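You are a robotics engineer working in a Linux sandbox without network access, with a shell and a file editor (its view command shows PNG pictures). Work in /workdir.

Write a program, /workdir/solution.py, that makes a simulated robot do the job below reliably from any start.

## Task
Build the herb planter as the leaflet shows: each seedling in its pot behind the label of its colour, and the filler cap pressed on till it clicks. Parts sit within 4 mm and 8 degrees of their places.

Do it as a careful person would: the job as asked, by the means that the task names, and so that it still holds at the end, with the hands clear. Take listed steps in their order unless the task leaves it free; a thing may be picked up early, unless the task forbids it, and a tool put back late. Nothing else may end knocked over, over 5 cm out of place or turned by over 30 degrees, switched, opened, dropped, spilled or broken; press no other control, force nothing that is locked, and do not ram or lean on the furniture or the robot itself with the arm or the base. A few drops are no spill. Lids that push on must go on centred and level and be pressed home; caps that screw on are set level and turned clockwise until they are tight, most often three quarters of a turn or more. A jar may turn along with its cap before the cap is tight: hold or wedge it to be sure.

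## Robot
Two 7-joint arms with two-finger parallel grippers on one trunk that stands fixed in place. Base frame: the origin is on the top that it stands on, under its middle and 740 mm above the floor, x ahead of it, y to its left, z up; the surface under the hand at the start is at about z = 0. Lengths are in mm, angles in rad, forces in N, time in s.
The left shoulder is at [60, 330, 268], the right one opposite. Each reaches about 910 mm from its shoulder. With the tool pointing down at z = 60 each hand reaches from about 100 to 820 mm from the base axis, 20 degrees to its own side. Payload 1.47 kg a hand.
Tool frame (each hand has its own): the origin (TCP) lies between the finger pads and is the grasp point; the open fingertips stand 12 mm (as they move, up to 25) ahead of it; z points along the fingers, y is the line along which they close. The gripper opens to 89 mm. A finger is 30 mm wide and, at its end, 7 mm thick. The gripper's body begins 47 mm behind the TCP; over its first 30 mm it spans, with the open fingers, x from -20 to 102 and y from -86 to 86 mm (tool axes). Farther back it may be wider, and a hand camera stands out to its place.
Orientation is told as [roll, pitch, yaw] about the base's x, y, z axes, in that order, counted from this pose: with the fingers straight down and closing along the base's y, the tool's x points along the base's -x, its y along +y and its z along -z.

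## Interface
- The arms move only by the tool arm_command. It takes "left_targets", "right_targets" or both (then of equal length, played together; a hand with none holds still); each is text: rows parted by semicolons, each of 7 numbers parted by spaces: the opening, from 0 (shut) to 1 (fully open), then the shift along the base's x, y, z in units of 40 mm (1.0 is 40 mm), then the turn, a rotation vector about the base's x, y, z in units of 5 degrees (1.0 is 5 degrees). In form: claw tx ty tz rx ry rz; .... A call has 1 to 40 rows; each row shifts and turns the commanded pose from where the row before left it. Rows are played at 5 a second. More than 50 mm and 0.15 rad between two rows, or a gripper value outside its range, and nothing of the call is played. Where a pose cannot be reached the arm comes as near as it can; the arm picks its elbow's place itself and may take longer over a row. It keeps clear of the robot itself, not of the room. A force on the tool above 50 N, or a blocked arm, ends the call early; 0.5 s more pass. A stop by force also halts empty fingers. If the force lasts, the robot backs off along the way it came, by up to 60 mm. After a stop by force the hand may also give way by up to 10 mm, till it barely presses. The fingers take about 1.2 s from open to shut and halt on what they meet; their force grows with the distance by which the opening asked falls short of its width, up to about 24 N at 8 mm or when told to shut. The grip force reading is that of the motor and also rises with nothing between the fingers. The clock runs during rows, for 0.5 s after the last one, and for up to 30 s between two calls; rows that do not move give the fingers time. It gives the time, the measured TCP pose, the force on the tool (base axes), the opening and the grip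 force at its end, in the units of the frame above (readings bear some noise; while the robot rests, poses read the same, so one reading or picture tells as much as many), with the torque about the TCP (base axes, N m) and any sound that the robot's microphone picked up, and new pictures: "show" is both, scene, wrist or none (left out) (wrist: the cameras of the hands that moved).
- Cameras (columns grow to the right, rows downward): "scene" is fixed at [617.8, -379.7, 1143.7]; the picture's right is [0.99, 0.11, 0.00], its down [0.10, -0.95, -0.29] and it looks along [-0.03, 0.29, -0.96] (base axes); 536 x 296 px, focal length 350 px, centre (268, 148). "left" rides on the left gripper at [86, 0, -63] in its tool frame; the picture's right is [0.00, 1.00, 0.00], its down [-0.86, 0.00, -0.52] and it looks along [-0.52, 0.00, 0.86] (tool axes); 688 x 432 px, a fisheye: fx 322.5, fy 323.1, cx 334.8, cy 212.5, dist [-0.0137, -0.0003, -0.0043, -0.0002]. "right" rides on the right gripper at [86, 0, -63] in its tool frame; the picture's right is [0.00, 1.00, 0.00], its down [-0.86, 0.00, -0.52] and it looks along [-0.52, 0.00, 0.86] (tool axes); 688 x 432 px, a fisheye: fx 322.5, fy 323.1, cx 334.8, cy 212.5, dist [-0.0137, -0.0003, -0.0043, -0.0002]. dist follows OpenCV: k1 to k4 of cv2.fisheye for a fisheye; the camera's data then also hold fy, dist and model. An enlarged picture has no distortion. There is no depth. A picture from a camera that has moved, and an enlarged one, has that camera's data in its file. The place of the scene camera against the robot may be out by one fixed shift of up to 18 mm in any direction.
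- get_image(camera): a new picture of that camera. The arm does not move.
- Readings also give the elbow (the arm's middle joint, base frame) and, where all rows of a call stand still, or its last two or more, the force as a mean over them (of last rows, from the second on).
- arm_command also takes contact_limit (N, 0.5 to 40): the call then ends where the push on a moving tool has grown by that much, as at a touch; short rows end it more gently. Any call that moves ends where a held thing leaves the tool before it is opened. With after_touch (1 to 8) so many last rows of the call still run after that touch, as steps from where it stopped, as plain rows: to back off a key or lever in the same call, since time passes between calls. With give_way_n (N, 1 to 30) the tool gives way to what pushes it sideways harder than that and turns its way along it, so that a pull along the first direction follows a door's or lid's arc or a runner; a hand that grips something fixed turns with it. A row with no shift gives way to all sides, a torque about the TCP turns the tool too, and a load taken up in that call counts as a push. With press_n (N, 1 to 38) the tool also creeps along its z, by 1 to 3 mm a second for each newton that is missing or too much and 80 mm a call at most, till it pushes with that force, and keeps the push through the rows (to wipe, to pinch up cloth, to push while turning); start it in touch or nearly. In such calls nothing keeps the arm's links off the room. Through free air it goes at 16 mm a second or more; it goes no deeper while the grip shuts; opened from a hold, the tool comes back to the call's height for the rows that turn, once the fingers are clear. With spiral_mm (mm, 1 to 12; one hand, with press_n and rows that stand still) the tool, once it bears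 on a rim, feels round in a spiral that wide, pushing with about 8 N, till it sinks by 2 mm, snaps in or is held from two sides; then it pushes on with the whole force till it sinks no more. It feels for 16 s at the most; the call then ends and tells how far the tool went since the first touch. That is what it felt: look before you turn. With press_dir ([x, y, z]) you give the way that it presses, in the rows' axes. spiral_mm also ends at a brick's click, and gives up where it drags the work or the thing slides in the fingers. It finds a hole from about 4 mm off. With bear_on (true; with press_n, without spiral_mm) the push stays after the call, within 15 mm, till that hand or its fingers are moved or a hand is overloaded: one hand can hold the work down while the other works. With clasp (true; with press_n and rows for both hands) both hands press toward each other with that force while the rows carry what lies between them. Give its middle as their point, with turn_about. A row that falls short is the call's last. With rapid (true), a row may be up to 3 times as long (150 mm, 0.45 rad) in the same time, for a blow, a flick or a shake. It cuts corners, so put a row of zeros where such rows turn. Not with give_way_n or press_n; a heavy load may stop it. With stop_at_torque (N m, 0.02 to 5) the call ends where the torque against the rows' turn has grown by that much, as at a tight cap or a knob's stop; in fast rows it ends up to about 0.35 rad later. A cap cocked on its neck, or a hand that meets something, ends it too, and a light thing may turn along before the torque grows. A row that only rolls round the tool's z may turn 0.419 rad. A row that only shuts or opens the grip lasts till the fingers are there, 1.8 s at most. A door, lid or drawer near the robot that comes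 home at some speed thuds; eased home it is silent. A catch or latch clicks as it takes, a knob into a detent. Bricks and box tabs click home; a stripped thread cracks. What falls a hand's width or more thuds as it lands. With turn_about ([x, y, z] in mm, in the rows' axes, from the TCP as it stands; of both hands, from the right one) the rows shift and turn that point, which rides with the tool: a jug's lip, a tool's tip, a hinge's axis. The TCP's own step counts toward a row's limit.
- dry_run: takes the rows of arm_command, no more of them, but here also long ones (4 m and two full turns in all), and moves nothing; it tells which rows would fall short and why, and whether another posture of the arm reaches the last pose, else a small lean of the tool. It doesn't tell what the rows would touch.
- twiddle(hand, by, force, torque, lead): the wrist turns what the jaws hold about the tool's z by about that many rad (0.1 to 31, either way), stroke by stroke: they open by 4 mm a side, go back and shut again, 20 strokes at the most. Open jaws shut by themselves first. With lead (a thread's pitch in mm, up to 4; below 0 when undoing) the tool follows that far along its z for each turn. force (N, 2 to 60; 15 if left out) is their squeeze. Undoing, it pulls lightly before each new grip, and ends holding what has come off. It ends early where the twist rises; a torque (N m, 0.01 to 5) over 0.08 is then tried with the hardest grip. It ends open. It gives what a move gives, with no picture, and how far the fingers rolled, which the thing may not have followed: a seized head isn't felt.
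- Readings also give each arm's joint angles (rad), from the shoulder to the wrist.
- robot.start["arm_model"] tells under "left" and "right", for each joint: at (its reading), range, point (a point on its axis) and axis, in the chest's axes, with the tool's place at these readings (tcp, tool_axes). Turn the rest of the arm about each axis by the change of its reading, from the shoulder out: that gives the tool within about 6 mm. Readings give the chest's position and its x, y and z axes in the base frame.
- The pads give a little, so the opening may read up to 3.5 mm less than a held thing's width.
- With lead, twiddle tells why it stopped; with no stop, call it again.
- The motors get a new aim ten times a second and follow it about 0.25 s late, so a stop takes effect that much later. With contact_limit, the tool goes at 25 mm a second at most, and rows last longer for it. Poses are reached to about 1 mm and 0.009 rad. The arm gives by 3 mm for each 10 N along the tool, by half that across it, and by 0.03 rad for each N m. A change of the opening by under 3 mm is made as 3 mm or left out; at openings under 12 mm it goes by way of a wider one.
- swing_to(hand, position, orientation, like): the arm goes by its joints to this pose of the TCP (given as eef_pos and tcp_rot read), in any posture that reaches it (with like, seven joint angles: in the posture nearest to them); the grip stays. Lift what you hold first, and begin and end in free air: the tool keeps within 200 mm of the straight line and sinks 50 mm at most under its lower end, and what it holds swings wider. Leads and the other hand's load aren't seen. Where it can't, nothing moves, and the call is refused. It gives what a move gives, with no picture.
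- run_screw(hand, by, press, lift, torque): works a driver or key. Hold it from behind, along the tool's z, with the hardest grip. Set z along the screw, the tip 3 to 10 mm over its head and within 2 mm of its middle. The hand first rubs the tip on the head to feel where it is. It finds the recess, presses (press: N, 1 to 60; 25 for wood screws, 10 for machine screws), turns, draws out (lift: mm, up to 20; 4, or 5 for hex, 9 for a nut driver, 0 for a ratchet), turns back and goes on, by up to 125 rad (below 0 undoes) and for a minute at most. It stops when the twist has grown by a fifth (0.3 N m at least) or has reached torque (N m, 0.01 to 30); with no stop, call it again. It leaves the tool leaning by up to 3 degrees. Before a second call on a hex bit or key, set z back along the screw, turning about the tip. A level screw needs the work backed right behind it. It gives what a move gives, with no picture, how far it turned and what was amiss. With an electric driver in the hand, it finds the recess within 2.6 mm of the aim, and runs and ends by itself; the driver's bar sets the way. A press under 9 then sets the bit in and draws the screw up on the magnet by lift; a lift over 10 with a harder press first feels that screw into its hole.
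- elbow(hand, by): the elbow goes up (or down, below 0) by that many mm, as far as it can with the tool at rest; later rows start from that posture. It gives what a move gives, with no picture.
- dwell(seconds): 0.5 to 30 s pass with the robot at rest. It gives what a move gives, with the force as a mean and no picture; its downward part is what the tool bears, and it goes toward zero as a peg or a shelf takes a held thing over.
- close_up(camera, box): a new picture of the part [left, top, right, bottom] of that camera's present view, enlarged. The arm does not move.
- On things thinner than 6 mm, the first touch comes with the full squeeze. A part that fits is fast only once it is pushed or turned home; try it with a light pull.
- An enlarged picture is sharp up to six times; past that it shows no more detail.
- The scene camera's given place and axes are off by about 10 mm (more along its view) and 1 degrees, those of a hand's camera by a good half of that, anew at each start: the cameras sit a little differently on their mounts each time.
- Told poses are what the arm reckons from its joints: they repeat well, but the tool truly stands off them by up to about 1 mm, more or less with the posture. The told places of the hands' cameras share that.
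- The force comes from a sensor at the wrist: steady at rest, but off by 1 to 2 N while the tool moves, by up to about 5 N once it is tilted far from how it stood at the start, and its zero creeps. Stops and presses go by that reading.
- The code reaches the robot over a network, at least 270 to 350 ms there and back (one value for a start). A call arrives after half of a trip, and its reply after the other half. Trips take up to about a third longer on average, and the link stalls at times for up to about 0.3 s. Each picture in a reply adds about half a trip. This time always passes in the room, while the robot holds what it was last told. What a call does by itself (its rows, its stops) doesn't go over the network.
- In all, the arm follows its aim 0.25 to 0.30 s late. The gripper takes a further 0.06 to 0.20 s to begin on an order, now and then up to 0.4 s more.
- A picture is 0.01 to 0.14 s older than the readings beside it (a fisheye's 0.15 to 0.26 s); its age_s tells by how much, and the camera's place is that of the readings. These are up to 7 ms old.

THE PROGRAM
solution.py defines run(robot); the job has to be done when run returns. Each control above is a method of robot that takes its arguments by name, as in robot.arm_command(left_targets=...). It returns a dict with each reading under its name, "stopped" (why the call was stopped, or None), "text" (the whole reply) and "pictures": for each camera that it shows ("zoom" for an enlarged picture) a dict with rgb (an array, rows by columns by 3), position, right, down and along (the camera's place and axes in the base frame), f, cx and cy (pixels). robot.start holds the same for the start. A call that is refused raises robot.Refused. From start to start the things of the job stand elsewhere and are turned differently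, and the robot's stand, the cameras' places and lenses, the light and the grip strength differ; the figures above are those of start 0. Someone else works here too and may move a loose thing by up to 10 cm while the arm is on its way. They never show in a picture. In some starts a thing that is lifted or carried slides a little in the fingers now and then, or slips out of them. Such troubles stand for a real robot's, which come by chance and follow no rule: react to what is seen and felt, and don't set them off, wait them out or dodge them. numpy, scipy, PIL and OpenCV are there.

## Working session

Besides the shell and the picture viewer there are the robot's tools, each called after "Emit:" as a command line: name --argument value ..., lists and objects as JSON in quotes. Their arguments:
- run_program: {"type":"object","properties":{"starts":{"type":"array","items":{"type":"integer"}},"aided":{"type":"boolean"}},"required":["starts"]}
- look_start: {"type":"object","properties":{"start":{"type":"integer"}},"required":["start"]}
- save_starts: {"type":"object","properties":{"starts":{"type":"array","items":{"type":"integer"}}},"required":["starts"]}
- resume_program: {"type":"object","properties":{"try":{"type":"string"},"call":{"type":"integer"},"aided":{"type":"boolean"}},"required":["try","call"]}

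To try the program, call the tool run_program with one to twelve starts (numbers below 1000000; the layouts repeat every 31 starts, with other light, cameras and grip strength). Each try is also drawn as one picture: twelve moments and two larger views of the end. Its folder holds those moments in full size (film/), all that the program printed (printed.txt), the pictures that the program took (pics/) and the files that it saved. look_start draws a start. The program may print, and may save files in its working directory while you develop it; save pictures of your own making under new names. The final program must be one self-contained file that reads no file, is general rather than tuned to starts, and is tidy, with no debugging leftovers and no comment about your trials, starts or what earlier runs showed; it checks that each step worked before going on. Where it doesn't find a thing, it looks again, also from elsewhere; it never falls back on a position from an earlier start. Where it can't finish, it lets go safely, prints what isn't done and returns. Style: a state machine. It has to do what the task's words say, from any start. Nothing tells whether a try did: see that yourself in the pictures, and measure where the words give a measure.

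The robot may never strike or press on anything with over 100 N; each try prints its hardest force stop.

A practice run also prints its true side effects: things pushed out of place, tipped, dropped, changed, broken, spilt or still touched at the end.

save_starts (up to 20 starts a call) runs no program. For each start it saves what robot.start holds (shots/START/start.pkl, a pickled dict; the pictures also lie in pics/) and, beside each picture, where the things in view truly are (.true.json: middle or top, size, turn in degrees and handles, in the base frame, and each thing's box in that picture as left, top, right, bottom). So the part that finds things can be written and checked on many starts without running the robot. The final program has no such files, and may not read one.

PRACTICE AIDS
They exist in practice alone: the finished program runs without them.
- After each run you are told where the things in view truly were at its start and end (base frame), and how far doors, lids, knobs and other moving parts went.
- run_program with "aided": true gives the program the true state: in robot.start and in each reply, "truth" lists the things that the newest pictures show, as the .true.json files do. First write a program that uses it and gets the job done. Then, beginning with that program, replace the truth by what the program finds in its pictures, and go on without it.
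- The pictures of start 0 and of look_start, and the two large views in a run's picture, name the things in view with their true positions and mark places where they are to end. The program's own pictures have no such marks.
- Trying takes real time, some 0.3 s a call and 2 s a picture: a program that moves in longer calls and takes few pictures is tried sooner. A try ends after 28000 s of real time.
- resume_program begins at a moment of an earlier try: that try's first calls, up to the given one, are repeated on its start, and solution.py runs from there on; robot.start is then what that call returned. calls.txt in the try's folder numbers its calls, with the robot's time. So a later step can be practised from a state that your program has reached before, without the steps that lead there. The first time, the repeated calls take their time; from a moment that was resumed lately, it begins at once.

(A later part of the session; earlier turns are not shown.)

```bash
            if norm(miss[:2]) < 0.35 and abs(miss[2]) < 3 and askew * self.part.kind.shape.size.max() < 70:
                break
            tool = wanted @ inv(held) @ self.arm.pose
            self.arm.follow([shift(z=max(0, -miss[2])) @ tool, tool, tool, tool], 10)
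        self.hanging = height - miss[2]
        return self.insert

    def find_planter(self):
        carrier = self.carrier()
        if not any(self.find_again(carrier, [view]) for view in self.look_around(carrier.middle, 380)):
            raise Stuck('the planter is not to be seen')
        return self.carry

    def insert(self):
        """Lowers the part till it rests, or as far as the fingers have room."""
        goal, grip, heavy = self.goal(), self.plan.grip, self.part.kind.name == 'trough'
        early = self.planner().rise(goal @ inv(self.in_hand), hand_points(grip.width, grip.width + 10), 0)
        beyond = 0 if early else 2.5
        short = self.descend(self.hanging - early + beyond, 12 if heavy else 3, 99 if self.hanging < 22 else 6) - beyond
        note('insert early %.1f short %.1f' % (early, short))
        if self.seating and self.step.carrier and short > 3.2:
            self.rise(self.hanging - early - short + 2)
            return self.carry
        return self.release

    def release(self):
        self.part.pose, self.in_hand = self.goal(), None
        self.arm.set_opening(min(self.plan.grip.wide, self.plan.grip.width + 20))
        self.rise(LOOK_HEIGHT - 15)
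        return self.check

    def check(self):
        """Sees that the part sits as it should; if not, it is taken again."""
        part, views = self.part, [self.look()]
        others = self.look_around(part.middle, 230)
        for _ in range(3):
            if self.seating and self.step.carrier:
                self.follow_planter(self.carrier(), views[-1])
            part.pose = goal = self.goal()
            match = self.room.measure(part, views[-2:], (2, 2, 2, 2, 2, 2))
            off, askew = distance(match.pose, goal), norm(turn_between(match.pose, goal))
            note('check', pr(inv(goal) @ match.pose), 'E%.2f C%.2f' % (match.edges, match.colours), truth_of(part))
            limits = {'trough': (12, 3), 'deck': (2.5, 1.3)}.get(part.kind.name, (3.2, 6.5))
            if match.good and (not self.seating or (off < limits[0] and askew < limits[1])):
                part.pose, part.placed = match.pose, self.seating
                if self.seating:
                    self.step.part = part
                    poses = [match.pose @ spin(z=turn) for turn in part.kind.turns]
                    part.pose = min(poses, key=lambda pose: norm(turn_between(pose, self.mat)))
                return self.choose
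            views.append(next(others, views[-1]))
        if match.good:
            part.pose = match.pose
        else:
            self.room.parts.remove(part)
        return self.choose

    # ------------------------------------------------------------------------------------------------ finishing

    def press(self):
        """Presses on the cap with shut fingers, harder by degrees, till it clicks."""
        cap = self.steps[-1].part
        self.arm.set_opening(0)
        planner, top = Planner(self.arm, self.room, cap), carried(cap.pose, [(0, 0, cap.kind.shape.size[2])])[0]
        touch = min((tool_pose(top + (0, 0, fingertip(0)), yaw) for yaw in range(0, 360, 15)),
                    key=lambda pose: planner.stance(pose, hand_points(0), 0, 0))
        if not self.travel(shift(z=8) @ touch):
            raise Stuck('the cap cannot be reached')
        resting = self.arm.force[2]
        self.descend(12, 3, 12)
        for _ in range(16):
            note('press', self.arm.pose[:3, 3] - touch[:3, 3], self.arm.force, self.arm.sounds)
            self.clicked = any('snap' in sound or 'click' in sound for sound in self.arm.sounds)
            if self.clicked or self.arm.force[2] - resting > PRESS_LIMIT - 4:
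                break
            self.arm.follow([shift(z=-1.5) @ self.arm.pose] * 2)
        self.rise(LOOK_HEIGHT)
        if not self.clicked:
            raise Stuck('the cap did not click')
        return self.inspect

    def inspect(self):
        return self.leave

    def let_go(self):
        """Sets down whatever is still held."""
        if self.in_hand is not None:
            self.descend(max(0, carried(self.arm.pose, self.load)[:, 2].min()), 4, 0)
            self.arm.set_opening(self.plan.grip.wide)
            self.in_hand = None
        return self.leave

    def leave(self):
        self.rise(max(0, 230 - self.arm.pose[2, 3]))
        return None

    def report(self):
        undone = [step.kind.name for step in self.steps if step.part is None]
        if not self.clicked:
            undone.append("the cap's click")
        print('Not done: ' + ', '.join(undone) if undone else 'The herb planter is built.')


def run(robot):
    Job(robot).run()
E
cat >> harness.py <<'E'
def pr(T):
    return '(%.1f %.1f %.1f) r(%.1f %.1f %.1f)' % (*T[:3, 3], *Rotation.from_matrix(T[:3, :3]).as_euler('xyz', degrees=True))
_NAME = {'basil seedling':'green seedling','perilla seedling':'purple seedling','marjoram seedling':'yellow seedling','basil label':'green label','perilla label':'purple label','marjoram label':'yellow label','pot':'pot','cloche':'cloche','gauge':'gauge','cap':'cap','trough':'trough','deck':'deck'}
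def truth_of(part):
    T = [t for t in (PROXY.truth or []) if any(k in t['name'] and v == part.kind.name for k, v in _NAME.items())]
    if not T: return ''
    t = min(T, key=lambda t: norm(part.middle - t['centre'])); return 'truth %s yaw %s tilt %s' % (t['centre'], t['yaw'], t['tilt'])
E
cat > mk.sh <<'E'
#!/bin/bash
cd /workdir/dev; cat src/*.py > sol.py
if [ "$1" = dev ]; then cat sol.py $2 harness.py > ../solution.py; fi
if [ "$1" = final ]; then grep -v '^ *note(' sol.py > ../solution.py; fi
printf '\nnote = lambda *a: None\ntruth_of = lambda p: ""\npr = lambda T: ""\n' >> sol.py
E
./mk.sh dev; cd ..; python3 -m pyflakes solution.py 2>&1 | head; python3 -c "import solution"; wc -l solution.py
```

```text
python3.13: No module named pyflakes
1604 solution.py
```

Emit:
run_program --starts '[11,7]' --aided true

```text
start 11: the program ran to its end; ended at 415 s after 220 calls; force stops 0; side effects: none; picture: runs/009_start11/film.png
truly, at the start (base frame, mm): glazed trough middle [430.0, -96.0, 35.0], turned 0.0 degrees; planter deck middle [430.0, 41.0, 32.0], turned 0.0 degrees; clay herb pot middle [225.0, 71.0, 30.0], turned 0.0 degrees; sweet basil seedling middle [620.0, -24.0, 44.0], turned 0.0 degrees; sweet basil label middle [692.0, -119.0, 31.0], turned 0.0 degrees; herb cloche middle [147.0, 118.0, 50.0], turned -30.0 degrees; clay herb pot middle [225.0, -24.0, 30.0], turned 0.0 degrees; red perilla seedling middle [620.0, -119.0, 44.0], turned 0.0 degrees; red perilla label middle [692.0, 71.0, 31.0], turned 0.0 degrees; herb cloche middle [115.0, -24.0, 50.0], turned 0.0 degrees; clay herb pot middle [225.0, -119.0, 30.0], turned 0.0 degrees; golden marjoram seedling middle [620.0, 71.0, 44.0], turned 0.0 degrees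; golden marjoram label middle [692.0, -24.0, 31.0], turned 0.0 degrees; herb cloche middle [118.0, -216.0, 40.0], turned -52.0 degrees; water gauge middle [765.0, 26.0, 48.0], turned 0.0 degrees; filler cap middle [765.0, -74.0, 20.0], turned 0.0 degrees
truly, at the end (base frame, mm): glazed trough middle [423.0, -291.0, 25.0], turned 0.0 degrees; planter deck middle [424.0, -290.0, 52.0], turned 0.0 degrees; clay herb pot middle [329.0, -275.0, 42.0], turned 0.0 degrees; sweet basil seedling middle [303.0, -315.0, 69.0], turned -48.0 degrees; sweet basil label middle [692.0, -119.0, 31.0], turned 0.0 degrees; herb cloche middle [147.0, 118.0, 50.0], turned -30.0 degrees; clay herb pot middle [399.0, -276.0, 42.0], turned 0.0 degrees; red perilla seedling middle [620.0, -119.0, 44.0], turned 0.0 degrees; red perilla label middle [692.0, 71.0, 31.0], turned 0.0 degrees; herb cloche middle [115.0, -24.0, 50.0], turned 0.0 degrees; clay herb pot middle [469.0, -275.0, 42.0], turned -1.0 degrees; golden marjoram seedling middle [620.0, 71.0, 44.0], turned 0.0 degrees; golden marjoram label middle [692.0, -24.0, 31.0], turned 0.0 degrees; herb cloche middle [118.0, -216.0, 40.0], turned -52.0 degrees; water gauge middle [765.0, 26.0, 48.0], turned 0.0 degrees; filler cap middle [765.0, -74.0, 20.0], turned 0.0 degrees
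Cannot go on: the green seedling cannot be taken where it lies
Not done: green seedling, purple seedling, yellow seedling, cloche, cloche, cloche, green label, purple label, yellow label, gauge, cap, the cap's click
calls 220 clock 414.7 cpu 70

start 7: the program ran to its end; ended at 794 s after 430 calls; force stops 0; side effects: none; picture: runs/009_start7/film.png
truly, at the start (base frame, mm): glazed trough middle [398.0, -188.0, 33.0], turned -74.0 degrees; planter deck middle [430.0, 41.0, 32.0], turned 0.0 degrees; clay herb pot middle [225.0, 71.0, 30.0], turned 0.0 degrees; sweet basil seedling middle [620.0, -24.0, 44.0], turned 0.0 degrees; sweet basil label middle [692.0, -119.0, 31.0], turned 0.0 degrees; herb cloche middle [95.0, 155.0, 44.0], turned -78.0 degrees; clay herb pot middle [225.0, -24.0, 30.0], turned 0.0 degrees; red perilla seedling middle [620.0, -119.0, 44.0], turned 0.0 degrees; red perilla label middle [692.0, 71.0, 31.0], turned 0.0 degrees; herb cloche middle [115.0, -24.0, 50.0], turned 0.0 degrees; clay herb pot middle [225.0, -119.0, 30.0], turned 0.0 degrees; golden marjoram seedling middle [620.0, 71.0, 44.0], turned 0.0 degrees; golden marjoram label middle [692.0, -24.0, 31.0], turned 0.0 degrees; herb cloche middle [115.0, -119.0, 50.0], turned 0.0 degrees; water gauge middle [765.0, 26.0, 48.0], turned 0.0 degrees; filler cap middle [717.0, -71.0, 20.0], turned 7.0 degrees
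truly, at the end (base frame, mm): glazed trough middle [435.0, -272.0, 25.0], turned 0.0 degrees; planter deck middle [436.0, -271.0, 52.0], turned 0.0 degrees; clay herb pot middle [342.0, -257.0, 42.0], turned 1.0 degrees; sweet basil seedling middle [343.0, -257.0, 60.0], turned -4.0 degrees; sweet basil label middle [692.0, -119.0, 31.0], turned 0.0 degrees; herb cloche middle [95.0, 155.0, 44.0], turned -78.0 degrees; clay herb pot middle [411.0, -258.0, 42.0], turned 2.0 degrees; red perilla seedling middle [400.0, -269.0, 78.0], turned -57.0 degrees; red perilla label middle [692.0, 71.0, 31.0], turned 0.0 degrees; herb cloche middle [115.0, -24.0, 50.0], turned 0.0 degrees; clay herb pot middle [482.0, -256.0, 42.0], turned -1.0 degrees; golden marjoram seedling middle [620.0, 71.0, 44.0], turned 0.0 degrees; golden marjoram label middle [692.0, -24.0, 31.0], turned 0.0 degrees; herb cloche middle [115.0, -119.0, 50.0], turned 0.0 degrees; water gauge middle [765.0, 26.0, 48.0], turned 0.0 degrees; filler cap middle [717.0, -71.0, 20.0], turned 7.0 degrees
Cannot go on: the purple seedling cannot be taken where it lies
Not done: purple seedling, yellow seedling, cloche, cloche, cloche, green label, purple label, yellow label, gauge, cap, the cap's click
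calls 430 clock 794.2 cpu 124
```

```bash
cd /workdir; ls runs | tail -20; cat runs/009_start11/trace.txt | tail -120
```

```text
002_start1
003_start0
004_start11
005_start11
006_start11
007_start0
007_start14
008_start10
008_start16
008_start2
008_start5
008_start7
008_start8
009_start11
009_start7
[140  283s p47] miss [-0.11 -0.39 -9.23] askew 0.2
[142  285s p48] in hand (-2.0 -2.2 -3.3) r(1.9 -1.6 -0.0) E0.61 C0.88 w 48.7 27.3
[142  285s p48] planter (423.9 -290.2 41.5) r(-0.3 0.0 0.2) E0.79 C0.89
[142  285s p48] miss [0.54 0.45 0.48] askew 0.3
[144  288s p49] in hand (-2.1 -2.2 -3.3) r(1.9 -1.6 -0.0) E0.61 C0.87 w 48.7 27.0
[144  288s p49] planter (423.8 -290.0 41.5) r(-0.3 0.0 0.2) E0.81 C0.89
[144  288s p49] miss [-0.1  -0.43 -0.38] askew 0.5
[146  290s p50] in hand (-2.0 -2.2 -3.3) r(1.8 -1.6 -0.0) E0.60 C0.86 w 48.7 27.5
[146  290s p50] planter (423.8 -289.9 41.7) r(-0.3 0.1 0.2) E0.81 C0.89
[146  290s p50] miss [-0.67 -0.16 -0.08] askew 0.5
[148  292s p51] in hand (-2.1 -2.2 -3.3) r(1.9 -1.6 -0.0) E0.60 C0.86 w 48.7 27.0
[148  292s p51] planter (423.8 -289.9 41.5) r(-0.3 -0.0 0.2) E0.82 C0.89
[148  292s p51] miss [0.65 0.45 0.01] askew 0.3
[149  295s p51] > insert
[150  297s p51] descend 33.5 left 24.6 F [-0.8 -0.5  0.7] stopped in row 4 (right hand): the force on the tool changed by as muc None
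[150  297s p51] insert early 0.0 short 22.1
[151  298s p51] > carry
[152  300s p51] > align
[153  300s p52] in hand (-2.0 -2.1 -3.2) r(1.9 -1.6 -0.0) E0.61 C0.88 w 48.7 27.2
[153  300s p52] planter (423.8 -289.8 41.6) r(-0.3 0.1 0.2) E0.80 C0.90
[153  300s p52] miss [-0.12 -0.42 -8.97] askew 0.5
[155  303s p53] in hand (-2.1 -2.1 -3.3) r(1.9 -1.6 -0.0) E0.60 C0.88 w 48.7 27.3
[155  303s p53] planter (423.7 -290.1 41.6) r(-0.3 -0.0 0.2) E0.81 C0.88
[155  303s p53] miss [-0.13 -0.4  -0.12] askew 0.3
[157  305s p54] in hand (-2.1 -2.1 -3.3) r(1.9 -1.6 -0.0) E0.60 C0.86 w 48.7 27.0
[157  305s p54] planter (423.6 -289.9 41.6) r(-0.3 -0.0 0.2) E0.80 C0.87
[157  305s p54] miss [-0.13 -0.39  0.06] askew 0.3
[159  308s p55] in hand (-2.0 -2.2 -3.2) r(1.9 -1.6 -0.0) E0.59 C0.87 w 48.7 26.7
[159  308s p55] planter (423.8 -290.0 41.4) r(-0.3 0.0 0.2) E0.80 C0.91
[159  308s p55] miss [-0.15 -0.3  -0.73] askew 0.3
[159  308s p55] > insert
[160  310s p55] descend 34.2 left 24.0 F [-0.8 -0.3  0.4] stopped in row 4 (right hand): the force on the tool changed by as muc None
[160  310s p55] insert early 0.0 short 21.5
[161  312s p55] > carry
[162  314s p55] > align
[163  314s p56] in hand (-2.0 -2.2 -3.2) r(1.9 -1.7 -0.0) E0.60 C0.87 w 48.7 27.5
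[163  314s p56] planter (423.8 -289.8 41.8) r(-0.3 0.1 0.2) E0.81 C0.89
[163  314s p56] miss [-0.72 -0.46 -9.14] askew 0.5
[165  316s p57] in hand (-2.0 -2.2 -3.2) r(1.9 -1.7 -0.0) E0.61 C0.87 w 48.7 27.0
[165  316s p57] planter (423.7 -289.8 41.6) r(-0.3 0.0 0.2) E0.82 C0.86
[165  316s p57] miss [0.59 0.68 0.53] askew 0.4
[167  319s p58] in hand (-2.1 -2.2 -3.2) r(1.9 -1.7 -0.0) E0.61 C0.86 w 48.7 27.2
[167  319s p58] planter (423.8 -290.2 41.5) r(-0.3 -0.0 0.2) E0.81 C0.90
[167  319s p58] miss [-0.15 -0.24 -0.36] askew 0.5
[167  319s p58] > insert
[168  321s p58] descend 33.9 left 23.8 F [-1.  -0.4  0.2] stopped in row 4 (right hand): the force on the tool changed by as muc None
[168  321s p58] insert early 0.0 short 21.3
[169  323s p58] > carry
[170  325s p58] > align
[171  325s p59] in hand (-2.0 -2.2 -2.9) r(1.7 -1.7 -0.0) E0.59 C0.87 w 48.7 26.8
[171  325s p59] planter (423.9 -289.7 41.5) r(-0.2 0.0 0.2) E0.80 C0.90
[171  325s p59] miss [-0.01  0.43 -8.84] askew 0.6
[173  328s p60] in hand (-2.0 -2.3 -3.0) r(1.6 -1.8 -0.0) E0.60 C0.87 w 48.7 27.0
[173  328s p60] planter (423.8 -290.1 41.4) r(-0.2 -0.0 0.2) E0.80 C0.84
[173  328s p60] miss [0.15 0.23 0.09] askew 0.4
[173  328s p60] > insert
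[174  330s p60] descend 33.4 left 24.3 F [-0.6 -0.1  0.5] stopped in row 4 (right hand): the force on the tool changed by as muc None
[174  330s p60] insert early 0.0 short 21.8
[175  331s p60] > carry
[176  334s p60] > align
[177  334s p61] in hand (-1.9 -2.2 -2.9) r(1.7 -1.8 -0.0) E0.59 C0.87 w 48.7 26.7
[177  334s p61] planter (423.7 -289.8 41.5) r(-0.3 0.0 0.2) E0.80 C0.90
[177  334s p61] miss [-0.68 -0.42 -8.68] askew 0.4
[179  336s p62] in hand (-1.9 -2.3 -2.9) r(1.6 -1.9 -0.0) E0.61 C0.87 w 48.7 27.2
[179  336s p62] planter (423.7 -290.3 41.5) r(-0.3 -0.0 0.2) E0.80 C0.88
[179  336s p62] miss [ 0.53  0.14 -0.31] askew 0.2
[181  338s p63] in hand (-1.9 -2.3 -3.0) r(1.6 -1.9 -0.0) E0.61 C0.89 w 48.7 27.2
[181  338s p63] planter (423.8 -289.8 41.4) r(-0.3 -0.0 0.2) E0.82 C0.88
[181  338s p63] miss [-0.32 -0.29 -0.07] askew 0.1
[183  341s p64] in hand (-1.9 -2.3 -2.9) r(1.6 -1.9 -0.0) E0.60 C0.87 w 48.7 26.5
[183  341s p64] planter (423.6 -289.8 41.4) r(-0.3 0.0 0.2) E0.80 C0.90
[183  341s p64] miss [0.5  0.23 0.03] askew 0.1
[185  343s p65] in hand (-1.9 -2.3 -2.9) r(1.7 -1.8 -0.0) E0.61 C0.88 w 48.7 27.4
[185  343s p65] planter (423.6 -289.9 41.6) r(-0.3 0.1 0.2) E0.80 C0.85
[185  343s p65] miss [-0.65 -0.54  0.28] askew 0.5
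[186  346s p65] > insert
[187  348s p65] descend 33.2 left 5.1 F [-0.9 -0.6 -0.8] stopped in row 8 (right hand): the force on the tool changed by as muc None
[187  348s p65] insert early 0.0 short 2.6
[187  348s p65] > release
[189  352s p65] > check
[190  352s p66] planter (423.6 -289.8 40.9) r(-0.4 -0.0 0.1) E0.82 C0.94
[190  352s p66] check (0.2 0.7 -0.5) r(0.5 -0.2 -0.0) E0.76 C0.95 truth [469.0, -275.0, 42.0] yaw -1.0 tilt 0
[190  352s p66] > choose
[191  352s p66] plan green seedling [620. -23.  44.] cost 0.9 w 32 take (620.2 -23.4 69.0) r(0.0 0.3 -135.0) leave (328.7 -275.2 83.6) r(0.3 -0.3 -134.9) [0] 145
[191  352s p66] > approach
[193  358s p67] look (619.9 -24.5 9.4) r(0.1 -0.0 0.0) E0.82 C0.87 truth [620.0, -24.0, 44.0] yaw 0.0 tilt 0
[195  361s p68] look (619.7 -24.4 9.1) r(0.1 -0.1 0.0) E0.84 C0.88 truth [620.0, -24.0, 44.0] yaw 0.0 tilt 0
[195  361s p68] both (619.7 -24.5 9.1) r(0.1 -0.1 0.0)
[195  361s p68] > grasp
[197  366s p68] descend 45.0 left 0.1 F [-0.5 -0.2  0. ]  None
[198  368s p68] shut 29.7 1.3 F [-0.4 -0.5  0.3] off [-0.03  0.09  0.44]
[198  368s p68] > lift
[200  369s p69] in hand (-1.8 -2.0 -3.5) r(2.8 -2.4 -0.0) E0.58 C0.47 w 29.7 1.9
[200  369s p69] > carry
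[201  375s p69] > align
[202  375s p70] in hand (-3.8 -3.7 -8.3) r(2.6 -2.2 -0.0) E0.61 C0.53 w 29.7 1.8
[202  375s p70] planter (423.8 -289.6 41.5) r(0.1 0.2 -0.1) E0.83 C0.93
[202  375s p70] miss [ 1.88  0.91 -2.96] askew 0.7
[204  377s p71] in hand (-4.0 -3.8 -9.5) r(3.2 -2.7 -0.1) E0.60 C0.58 w 29.7 1.7
[204  377s p71] planter (424.1 -289.5 41.6) r(0.2 0.3 -0.1) E0.84 C0.95
[204  377s p71] miss [0.34 0.71 1.16] askew 1.1
[206  380s p72] in hand (-4.2 -3.7 -10.4) r(3.8 -3.1 -0.1) E0.57 C0.54 w 29.7 1.3
[206  380s p72] planter (424.0 -289.5 41.6) r(0.3 0.3 -0.1) E0.85 C0.94
[206  380s p72] miss [ 0.01 -0.2   0.44] askew 0.6
[206  380s p72] > insert
[207  382s p72] descend 43.1 left 27.3 F [-0.3 -0.4 -0.4] stopped in row 5 (right hand): the force on the tool changed by as muc None
[207  382s p72] insert early 0.0 short 24.8
[208  384s p72] > carry
[209  386s p72] > align
[210  386s p73] in hand (-1.7 -1.9 -5.7) r(10.1 -10.2 -0.9) E0.53 C0.34 w 29.7 1.4
[210  386s p73] > recover
[212  391s p73] > choose
[216  397s p74] search green seedling 1 []
[219  402s p75] search green seedling 1 [(array([ 283., -295.,   23.]), 91, np.float64(0.44))]
[219  402s p75] > choose_detour
[219  402s p75] Cannot go on: the green seedling cannot be taken where it lies
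[219  402s p75] > let_go
[219  402s p75] > leave
[220  415s p75] Not done: green seedling, purple seedling, yellow seedling, cloche, cloche, cloche, green label, purple label, yellow label, gauge, cap, the cap's click
[220  415s p75] calls 220 clock 414.7 cpu 70
```

```bash
cd /workdir/dev; wc -l src/*; cat src/10_geometry.py src/20_arm.py
```

```text
   61 src/10_geometry.py
  140 src/20_arm.py
  105 src/30_shapes.py
  163 src/35_parts.py
  280 src/40_view.py
  220 src/50_room.py
   88 src/60_plan.py
  505 src/70_job.py
 1562 total
"""Builds the herb planter of the leaflet.

The wrist camera finds every part by its colour and measures it by fitting a model of its edges. The trough goes
on to the work mat; the other parts follow in the leaflet's order, each measured again in the fingers just above
its seat and checked by a picture once it is let go. Lengths are in mm and angles in degrees; poses are 4 x 4 frames.
"""
from dataclasses import dataclass, field
from functools import cached_property

import cv2
import numpy as np
from numpy.linalg import inv, norm
from scipy.ndimage import binary_erosion, gaussian_filter1d
from scipy.spatial.transform import Rotation


# ---------------------------------------------------------------------------------------------------- frames

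def frame(position=(0, 0, 0), axes=np.eye(3)):
    pose = np.eye(4)
    pose[:3, :3], pose[:3, 3] = axes, position
    return pose


def shift(x=0.0, y=0.0, z=0.0):
    return frame((x, y, z))


def spin(x=0.0, y=0.0, z=0.0):
    """The frame turned by this rotation vector."""
    return frame(axes=Rotation.from_rotvec((x, y, z), degrees=True).as_matrix())


def carried(pose, points):
    """Points of a frame (or of a stack of frames), in the frame's parent."""
    return np.asarray(points) @ np.swapaxes(pose[..., :3, :3], -1, -2) + pose[..., None, :3, 3]


def turn_between(start, goal):
    return Rotation.from_matrix(goal[:3, :3] @ start[:3, :3].T).as_rotvec(degrees=True)


def angle_between(a, b):
    return np.degrees(np.arctan2(norm(np.cross(a, b)), np.dot(a, b)))


def tilt_of(pose):
    return angle_between(pose[:3, 2], (0, 0, 1))


def distance(a, b):
    return norm(a[:3, 3] - b[:3, 3])


def box_surface(low, high, step):
    """Points on the faces of a box."""
    counts = np.ceil((np.array(high) - low) / step).astype(int) + 1
    index = np.indices(counts).reshape(3, -1).T
    on_face = ((index == 0) | (index == counts - 1)).any(axis=1)
    return low + index[on_face] / (counts - 1) * (np.array(high) - low)


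# ---------------------------------------------------------------------------------------------------- the arms

FULL_OPENING = 89.0
WRIST_BEHIND_TCP = 270.0
HAND_DOWN = np.diag([-1.0, 1.0, -1.0, 1.0])
CAMERA_MOUNT = shift(86, 0, -63) @ spin(y=-31.14) @ spin(z=90)


def tool_pose(position, yaw, lean=0.0):
    """The hand pointing down, turned by yaw; a positive lean lowers its camera."""
    return frame(position) @ spin(z=yaw) @ spin(y=-lean) @ HAND_DOWN


def aimed_at(target, reach, yaw, lean):
    """The pose of the hand from which its camera looks at the target from that far."""
    camera = tool_pose((0, 0, 0), yaw, lean) @ CAMERA_MOUNT
    return tool_pose(np.array(target) - reach * camera[:3, 2] - camera[:3, 3], yaw, lean)


def fingertip(opening):
    """How far the fingertips stand ahead of the TCP."""
    return np.interp(opening, (0, 15, 30, 45, 60, 89), (24.6, 25.3, 25.0, 23.5, 21.2, 12.4))


def finger_pieces(opening):
    """Pads, ribs and links of both fingers, as point sets in the tool frame."""
    tip, half = fingertip(opening), opening / 2
    one = [box_surface((-16, half, tip - 40), (16, half + 7, tip), 4),
           box_surface((-8, half + 7, tip - 40), (8, half + 12, tip - 8), 5),
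           box_surface((-16, half, -50), (16, half + 26, tip - 40), 8),
           box_surface((-16, 0, -77), (16, half + 43, -42), 10)]
    return one + [piece * (1, -1, 1) for piece in one]


def hand_points(*openings):
    body = [box_surface((-20, -50, -105), (104, 50, -47), 12), box_surface((-48, -62, -260), (48, 62, -77), 16)]
    return np.vstack(body + [piece for opening in openings for piece in finger_pieces(opening)])


class Arm:
    """One arm with its gripper and wrist camera."""

    def __init__(self, robot, side):
        self.robot, self.side, self.reading = robot, side, robot.start
        chest = frame(robot.start['chest position'], np.array(robot.start['chest axes']).T)
        self.shoulder = carried(chest, robot.start['arm_model'][side]['point'])[1]
        self.asked = min(self.width, FULL_OPENING)
        self.mount_error, self.white_balance = np.eye(4), np.ones(3)
        self.calibrated = False
        self.sounds = []

    @property
    def pose(self):
        axes = Rotation.from_euler('xyz', self.reading[self.side + '_tcp_rot']).as_matrix()
        return frame(self.reading[self.side + '_eef_pos'], axes) @ HAND_DOWN

    @property
    def width(self):
        return self.reading[self.side + '_gripper_width']

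    @property
    def force(self):
        return np.array(self.reading[self.side + '_contact_force'])

    def posture(self, pose):
        """The wrist's distance and bearing from the shoulder, and the tool's twist (0 to 360) against that bearing."""
        wrist = pose[:3, 3] - WRIST_BEHIND_TCP * pose[:3, 2] - self.shoulder
        bearing = np.degrees(np.arctan2(wrist[1], wrist[0]))
        axes = (pose @ HAND_DOWN)[:3, :3]
        yaw = np.degrees(np.arctan2(axes[1, 0] - axes[0, 1], axes[0, 0] + axes[1, 1]))
        return norm(wrist), bearing, (yaw - bearing) % 360

    def strain(self, pose):
        """0 for a comfortable pose, growing toward the ends of the arm's reach and the wrist's roll."""
        reach, _, twist = self.posture(pose)
        if not (215 < reach < 712 and 14 < twist < 346):
            return np.inf
        return max(0, reach - 660) / 15 + max(0, 300 - reach) / 30 + (abs(twist - 180) / 150) ** 4

    def track(self, start, goal):
        """Poses on the straight way from start to goal, with the wrist rolling the way round that it can."""
        ends = []
        for pose in (start, goal):
            yaw = sum(self.posture(pose)[1:])
            ends.append(np.r_[pose[:3, 3], yaw, turn_between(HAND_DOWN, spin(z=-yaw) @ pose)])
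        change = ends[1] - ends[0]
        count = int(max(norm(change[:3]) / 30, (abs(change[3]) + norm(change[4:])) / 7)) + 2
        return [frame(e[:3]) @ spin(z=e[3]) @ spin(*e[4:]) @ HAND_DOWN for e in np.linspace(*ends, count)]

    def rows(self, poses, step=40.0, turn_step=8.0):
        """Rows of arm_command through these poses; a repeated pose gives a row that stands still."""
        rows = []
        for start, goal in zip(poses, poses[1:]):
            move, turn = goal[:3, 3] - start[:3, 3], turn_between(start, goal)
            count = int(max(norm(move) / step, norm(turn) / turn_step)) + 1
            row = np.r_[self.asked / FULL_OPENING, move / count / 40, turn / count / 5]
            rows += [' '.join(f'{value:.5f}' for value in row)] * count
        return rows

    def play(self, rows, **options):
        """Plays the rows; tells why they were stopped, or None."""
        for first in range(0, len(rows), 40):
            targets = {self.side + '_targets': '; '.join(rows[first:first + 40])}
            self.reading = self.robot.arm_command(**targets, **options)
            if self.reading.get('heard'):
                self.sounds.append(str(self.reading['heard']))
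            if self.reading['stopped']:
                return self.reading['stopped']
        return None

    def follow(self, poses, step=40.0, **options):
        return self.play(self.rows([self.pose, *poses], step), **options)

    def set_opening(self, opening):
        self.asked = float(np.clip(opening, 0, FULL_OPENING))
        self.follow([self.pose] * 2)

    def can_follow(self, poses):
        """Whether the arm can go through these poses from where it is."""
        poses = [self.pose, *poses]
        sparse = poses[::len(poses) // 36 + 1] + poses[-1:]
        try:
            reply = self.robot.dry_run(**{self.side + '_targets': '; '.join(self.rows(sparse, 1000, 170))})
        except self.robot.Refused:
            return False
        return 'every row is in reach' in reply['text']

    def swing_to(self, pose):
        """Goes by the joints to this pose, with the elbow up and the wrist in the middle of its roll."""
        _, bearing, twist = self.posture(pose)
        sign = 1 if self.side == 'right' else -1
        like = [sign * np.radians(bearing), 0, 0, 1.9, 0, 1.3, sign * np.radians(180 - twist)]
        orientation = Rotation.from_matrix((pose @ HAND_DOWN)[:3, :3]).as_euler('xyz')
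        self.reading = self.robot.swing_to(hand=self.side, position=pose[:3, 3].tolist(),
                                           orientation=orientation.tolist(), like=[float(q) for q in like])

    def picture(self):
        return self.robot.get_image(camera=self.side)['pictures'][self.side]
```

```bash
cd /workdir/dev; cat src/30_shapes.py src/35_parts.py
```

```text
# ---------------------------------------------------------------------------------------------------- shapes

COLOURS = {  # ranges of hue (degrees), saturation and brightness (0 to 1)
    'clay': ((2, 25), (0.36, 1), (0.12, 1)),
    'red': ((-18, 14), (0.25, 1), (0.15, 1)),
    'yellow': ((45, 75), (0.16, 1), (0.25, 1)),
    'green': ((78, 128), (0.25, 1), (0.10, 1)),
    'teal': ((170, 212), (0.14, 1), (0.08, 1)),
    'blue': ((198, 245), (0.20, 1), (0.12, 1)),
    'purple': ((265, 338), (0.14, 1), (0.08, 1)),
    'soil': ((-180, 180), (0, 1), (0, 0.40)),
    'white': ((-180, 180), (0, 0.085), (0.5, 1)),
    'pale': ((-180, 180), (0, 0.22), (0.3, 1)),
    'mat': ((100, 170), (0.10, 0.55), (0.15, 0.9)),
}
MATERIALS = ['air', 'glass', 'plain', *COLOURS]
OPAQUE = MATERIALS.index('plain')


class Shape:
    """A part's solid as a grid of coloured cells, and the edges that it shows. Its origin is the middle of its foot."""

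    def __init__(self, length, width, height):
        self.size = np.array([length, width, height], float)
        self.cell, self.edge_step = (1.0, 3.0) if length > 100 else (0.5, 1.5)
        self.corner = self.size * (-0.5, -0.5, 0) - 2 * self.cell
        self.cells = np.zeros(np.ceil(self.size / self.cell).astype(int) + 4, np.uint8)
        index = np.indices(self.cells.shape, sparse=True)
        self.x, self.y, self.z = (start + (i + 0.5) * self.cell for start, i in zip(self.corner, index))
        self.creases, self.flanks = [], []

    def line(self, start, end):
        """Points of a straight edge, each followed by the edge's direction."""
        way = np.subtract(end, start)
        count = int(norm(way) / self.edge_step) + 1
        return np.c_[start + (np.arange(count)[:, None] + 0.5) / count * way, np.tile(way / norm(way), (count, 1))]

    def ring(self, radius, z, x=0, y=0):
        angle = np.linspace(0, 2 * np.pi, int(max(20, 2 * np.pi * radius / self.edge_step)), endpoint=False)
        cos, sin = np.cos(angle), np.sin(angle)
        self.creases.append(np.c_[x + radius * cos, y + radius * sin, 0 * cos + z, -sin, cos, 0 * cos])
        return self

    def turned(self, material, profile, x=0, y=0, rounded=(), edged=True):
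        """Adds a round piece from (radius, z) pairs; those listed in rounded show no crease. Air cuts away."""
        radii, heights = np.array(profile, float).T
        inside = np.hypot(self.x - x, self.y - y) < np.interp(self.z, heights, radii, left=0, right=0)
        self.cells[inside] = MATERIALS.index(material)
        for i, (radius, z) in enumerate(profile if edged else ()):
            if i not in rounded:
                self.ring(radius, z, x, y)
            if i and material != 'air' and z - heights[i - 1] > 3:
                self.flanks.append((x, y, radii[i - 1], heights[i - 1], radius, z))
        return self

    def block(self, material, length, width, bottom, top, x=0, y=0, edges=('bottom', 'upright', 'top')):
        inside = (abs(self.x - x) < length / 2) & (abs(self.y - y) < width / 2) & (self.z > bottom) & (self.z < top)
        self.cells[inside] = MATERIALS.index(material)
        corners = [(x + i * length / 2, y + j * width / 2) for i, j in ((1, 1), (-1, 1), (-1, -1), (1, -1))]
        for a, b in zip(corners, corners[1:] + corners[:1]):
            ends = {'bottom': ((*a, bottom), (*b, bottom)), 'upright': ((*a, bottom), (*a, top)),
                    'top': ((*a, top), (*b, top))}
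            self.creases += [self.line(*ends[name]) for name in edges]
        return self

    def edges(self, eye):
        """Points and directions of all creases, and of the round pieces' outlines as seen from the eye."""
        edges = list(self.creases)
        for x, y, r0, z0, r1, z1 in self.flanks:
            bearing = np.arctan2(eye[1] - y, eye[0] - x)
            cosine = (r0 + (r1 - r0) * (eye[2] - z0) / (z1 - z0)) / max(np.hypot(eye[0] - x, eye[1] - y), 1e-6)
            for angle in bearing + np.arccos(cosine) * np.array([-1, 1]) if abs(cosine) < 1 else ():
                cos, sin = np.cos(angle), np.sin(angle)
                edges.append(self.line((x + r0 * cos, y + r0 * sin, z0), (x + r1 * cos, y + r1 * sin, z1)))
        return np.vstack(edges)

    @cached_property
    def core(self):
        return binary_erosion(self.cells > 0)

    def hides(self, points, eye):
        """Which of these points lie behind the shape itself."""
        rays = (eye - points) / norm(eye - points, axis=1, keepdims=True)
        steps = self.cell * np.r_[1.2:12:1.5, 13:90:3]
        index = ((points[:, None] + rays[:, None] * steps[:, None] - self.corner) / self.cell).astype(int)
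        index = np.clip(index, 0, np.array(self.cells.shape) - 1)
        return self.core[index[..., 0], index[..., 1], index[..., 2]].any(axis=1)

    @cached_property
    def surface(self):
        """Points all over the shape in random order, each followed by its material's number."""
        solid = self.cells > 0
        index = np.random.default_rng(0).permutation(np.argwhere(solid & ~binary_erosion(solid)))
        return np.c_[self.corner + (index + 0.5) * self.cell, self.cells[tuple(index.T)]]

    @cached_property
    def skin(self):
        """A few points of the surface for each of its colours."""
        found = {name: self.surface[self.surface[:, 3] == MATERIALS.index(name), :3][:300] for name in COLOURS}
        return {name: points for name, points in found.items() if len(points)}

    def bulk(self, count):
        return self.surface[:count, :3]


# ---------------------------------------------------------------------------------------------------- the parts

HERBS = {'green': -95, 'purple': -25, 'yellow': 45}  # the leaflet's order, with each herb's place along the deck
POT_ROW, LABEL_ROW = 14, -37
FILLER, GAUGE_HOLE = (104, -22), (104, 26)
LEDGE, DECK_TOP = 42.0, 6.0
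LEANS = (0, 10, -10, 20, -20, 30, -30, 45, -45)
SIDE_LEANS = (45, -45, 60, -60, 90, -90, 115, -115, 135, -135)


def trough_shape():
    shape = Shape(272, 112, 48.6).block('teal', 272, 112, 0, 48.6)
    shape.block('air', 260, 100, LEDGE, 48.6, edges=('bottom', 'top'))
    shape.block('air', 250, 90, 4, LEDGE, edges=('top',))
    return shape.block('plain', 250, 90, 0, 4, edges=())


def deck_shape():
    shape = Shape(258, 98, 20).block('white', 258, 98, 0, DECK_TOP)
    for x in HERBS.values():
        shape.turned('air', [(21, 0), (21, DECK_TOP)], x, POT_ROW)
        shape.block('plain', 19, 10, DECK_TOP, 20, x, LABEL_ROW, edges=('top',))
        shape.block('air', 13, 4, 0, 20, x, LABEL_ROW, edges=('top',))
    for place, outer, inner in ((FILLER, 11.7, 8.8), (GAUGE_HOLE, 8.6, 5.5)):
        shape.turned('plain', [(outer, DECK_TOP), (outer, 18.4)], *place)
        shape.turned('air', [(inner, 0), (inner, 17.4), (inner + 1, 18.4)], *place, rounded=(0, 2))
    return shape


def pot_shape():
    shape = Shape(49, 49, 40).turned('clay', [(18, 0), (20, 2), (20, 26), (24.5, 26), (24.5, 40)], rounded=(0, 2))
    return shape.turned('air', [(17, 4), (17, 38), (19, 40)], rounded=(0, 1))


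def seedling_shape(colour):
    shape = Shape(32, 32, 68).turned('soil', [(13.5, 0), (16, 12), (16, 44.5), (14.5, 46)], rounded=(1, 3))
    return shape.turned(colour, [(3, 50), (10, 55), (11, 61), (7, 67)], edged=False)


def cloche_shape():
    shape = Shape(56, 56, 80).turned('glass', [(27.4, 0), (27.4, 54), (22, 61), (7, 66)], rounded=(2, 3))
    return shape.turned('teal', [(7, 66), (7, 78), (5, 80)], rounded=(2,))


def label_shape(colour):
    return Shape(38, 6, 42).block('plain', 12, 3, 0, 24, edges=('bottom', 'upright')).block(colour, 38, 6, 24, 42)


def gauge_shape():
    shape = Shape(15, 15, 76).turned('plain', [(5, 0.5), (5, 40)], rounded=(1,))
    shape.turned('pale', [(7.5, 40), (7.5, 75)])
    return shape.turned('red', [(7.5, 42), (7.5, 54)])


def cap_shape():
    shape = Shape(26, 26, 19).turned('blue', [(6.8, 0), (8.3, 1.5), (8.3, 8)], rounded=(1, 2))
    return shape.turned('blue', [(13, 8), (13, 16.5), (10.5, 19)], rounded=(2,))


@dataclass
class Grip:
    """A way to hold a part: the tool's pose in the part's frame, the part's width there, and the openings to ask for."""
    pose: np.ndarray
    width: float
    wide: float
    shut: float
    cost: float


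def grips(width, floor, waist=None, depth=12.0, place=np.eye(4), leans=LEANS, play=16.0, squeeze=None, cost=0.0):
    """Grips across this width, leaning about the line along which the fingers close.

    From above, the fingers come down to the part's height floor. For a part that lies on its side they hold it at
    the height waist and reach past its axis by depth. Without a squeeze they are told to shut.
    """
    tips = []
    for lean in leans:
        sin = np.sin(np.radians(lean))
        tips.append((lean, 10 * sin, floor + 14 * abs(sin), abs(lean) / 20))
    for lean in SIDE_LEANS if waist else ():
        sin, cos = np.sin(np.radians(lean)), np.cos(np.radians(lean))
        tips.append((lean, np.sign(sin) * (depth - 14 * abs(cos)), waist - 11 * abs(sin) * np.sign(round(cos, 3)), 3))
    return [Grip(place @ tool_pose((x, 0, z), 0, lean) @ shift(z=-fingertip(width)), width, width + play,
                 width - squeeze if squeeze else 0.0, cost + extra) for lean, x, z, extra in tips]


@dataclass
class Rest:
    """A way in which a part may stand or lie, how far a guess at it may be off, and how unlikely it is."""
    pose: np.ndarray
    spread: tuple
    doubt: float


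def rests(shape, tipped, yaws=(0,), sway=0.7, doubt=0.0):
    pose = shift(z=-carried(tipped, shape.bulk(3000))[:, 2].min()) @ tipped
    off = 3 + 0.025 * shape.size[0]
    turn = np.ptp(yaws) / len(yaws) / 2 + 0.01
    return [Rest(spin(z=yaw) @ pose, (off, off, 5, sway, sway, turn), doubt) for yaw in yaws]


@dataclass(eq=False)
class Kind:
    """A sort of part. mark is the colour by which it is found; turns are the yaws that leave it looking the same."""
    name: str
    shape: Shape
    mark: str
    turns: range
    grips: list
    rests: list
    count: int = 1


def catalogue():
    half, full, flip = range(0, 180, 15), range(0, 360, 15), range(0, 360, 180)

    def round_kind(name, shape, mark, holds, tipped, count=1):
        poses = rests(shape, spin()) + rests(shape, spin(), sway=8, doubt=0.03)
        for tip in tipped:
            poses += rests(shape, spin(y=tip), full[::2] if tip < 180 else (0,), sway=2, doubt=0.05)
        return Kind(name, shape, mark, full, holds, poses, count)

    trough, deck = trough_shape(), deck_shape()
    wall, web = shift(y=-50.5), shift((HERBS['purple'] + HERBS['yellow']) / 2, POT_ROW)
    by_wall = [grip for yaw in flip for grip in grips(11, 20, place=wall @ spin(z=yaw), leans=(0,), play=25)]
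    by_web = [grip for yaw in (90, 270) for floor, cost in ((-5, 0), (1.5, 3))
              for grip in grips(28, floor, place=web @ spin(z=yaw), leans=(0,), play=30, cost=cost)]
    by_knob_or_glass = grips(14, 66, play=20) + grips(56, 32, 36, cost=1.0)
    kinds = [Kind('trough', trough, 'teal', flip, by_wall, rests(trough, spin(), half, sway=2.5)),
             Kind('deck', deck, 'white', range(1), by_web, rests(deck, spin(), full, sway=2.5)),
             round_kind('pot', pot_shape(), 'clay', grips(49, 28.5, 33), (80, 180), count=3),
             round_kind('cloche', cloche_shape(), 'teal', by_knob_or_glass, (90,), count=3),
             round_kind('gauge', gauge_shape(), 'red', grips(15, 54, 60, 6, play=20), (90,)),
             round_kind('cap', cap_shape(), 'blue', grips(26, 7.5, 13, 9), (54, 90, 180))]
    for colour in HERBS:
        seedling, label = seedling_shape(colour), label_shape(colour)
        kinds.append(round_kind(colour + ' seedling', seedling, colour, grips(32, 34, 32, squeeze=3.0), (90,)))
        kinds.append(Kind(colour + ' label', label, colour, flip, grips(38, 27, 33, 2, place=spin(z=90)),
                          rests(label, spin(), half, sway=2) + rests(label, spin(x=87), full, sway=2, doubt=0.05)))
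    return {kind.name: kind for kind in kinds}


@dataclass
class Step:
    """One part of the leaflet: its seat in the frame of what carries it, and how deep that lies under its mouth."""
    kind: Kind
    carrier: Kind
    seat: np.ndarray
    depth: float
    part: 'Part' = None
    tries: int = 0


def leaflet(kinds):
    deck = kinds['deck']
    steps = [Step(kinds['trough'], None, np.eye(4), 0), Step(deck, kinds['trough'], shift(z=LEDGE), 6.6)]
    steps += [Step(kinds['pot'], deck, shift(x, POT_ROW, -20), 26) for x in HERBS.values()]
    steps += [Step(kinds[colour + ' seedling'], deck, shift(x, POT_ROW, -16), 36) for colour, x in HERBS.items()]
    steps += [Step(kinds['cloche'], deck, shift(x, POT_ROW, DECK_TOP), 14) for x in HERBS.values()]
    steps += [Step(kinds[colour + ' label'], deck, shift(x, LABEL_ROW, DECK_TOP), 14) for colour, x in HERBS.items()]
    return steps + [Step(kinds['gauge'], deck, shift(*GAUGE_HOLE, -21.7), 40), Step(kinds['cap'], deck, shift(*FILLER, 10.4), 8)]
```

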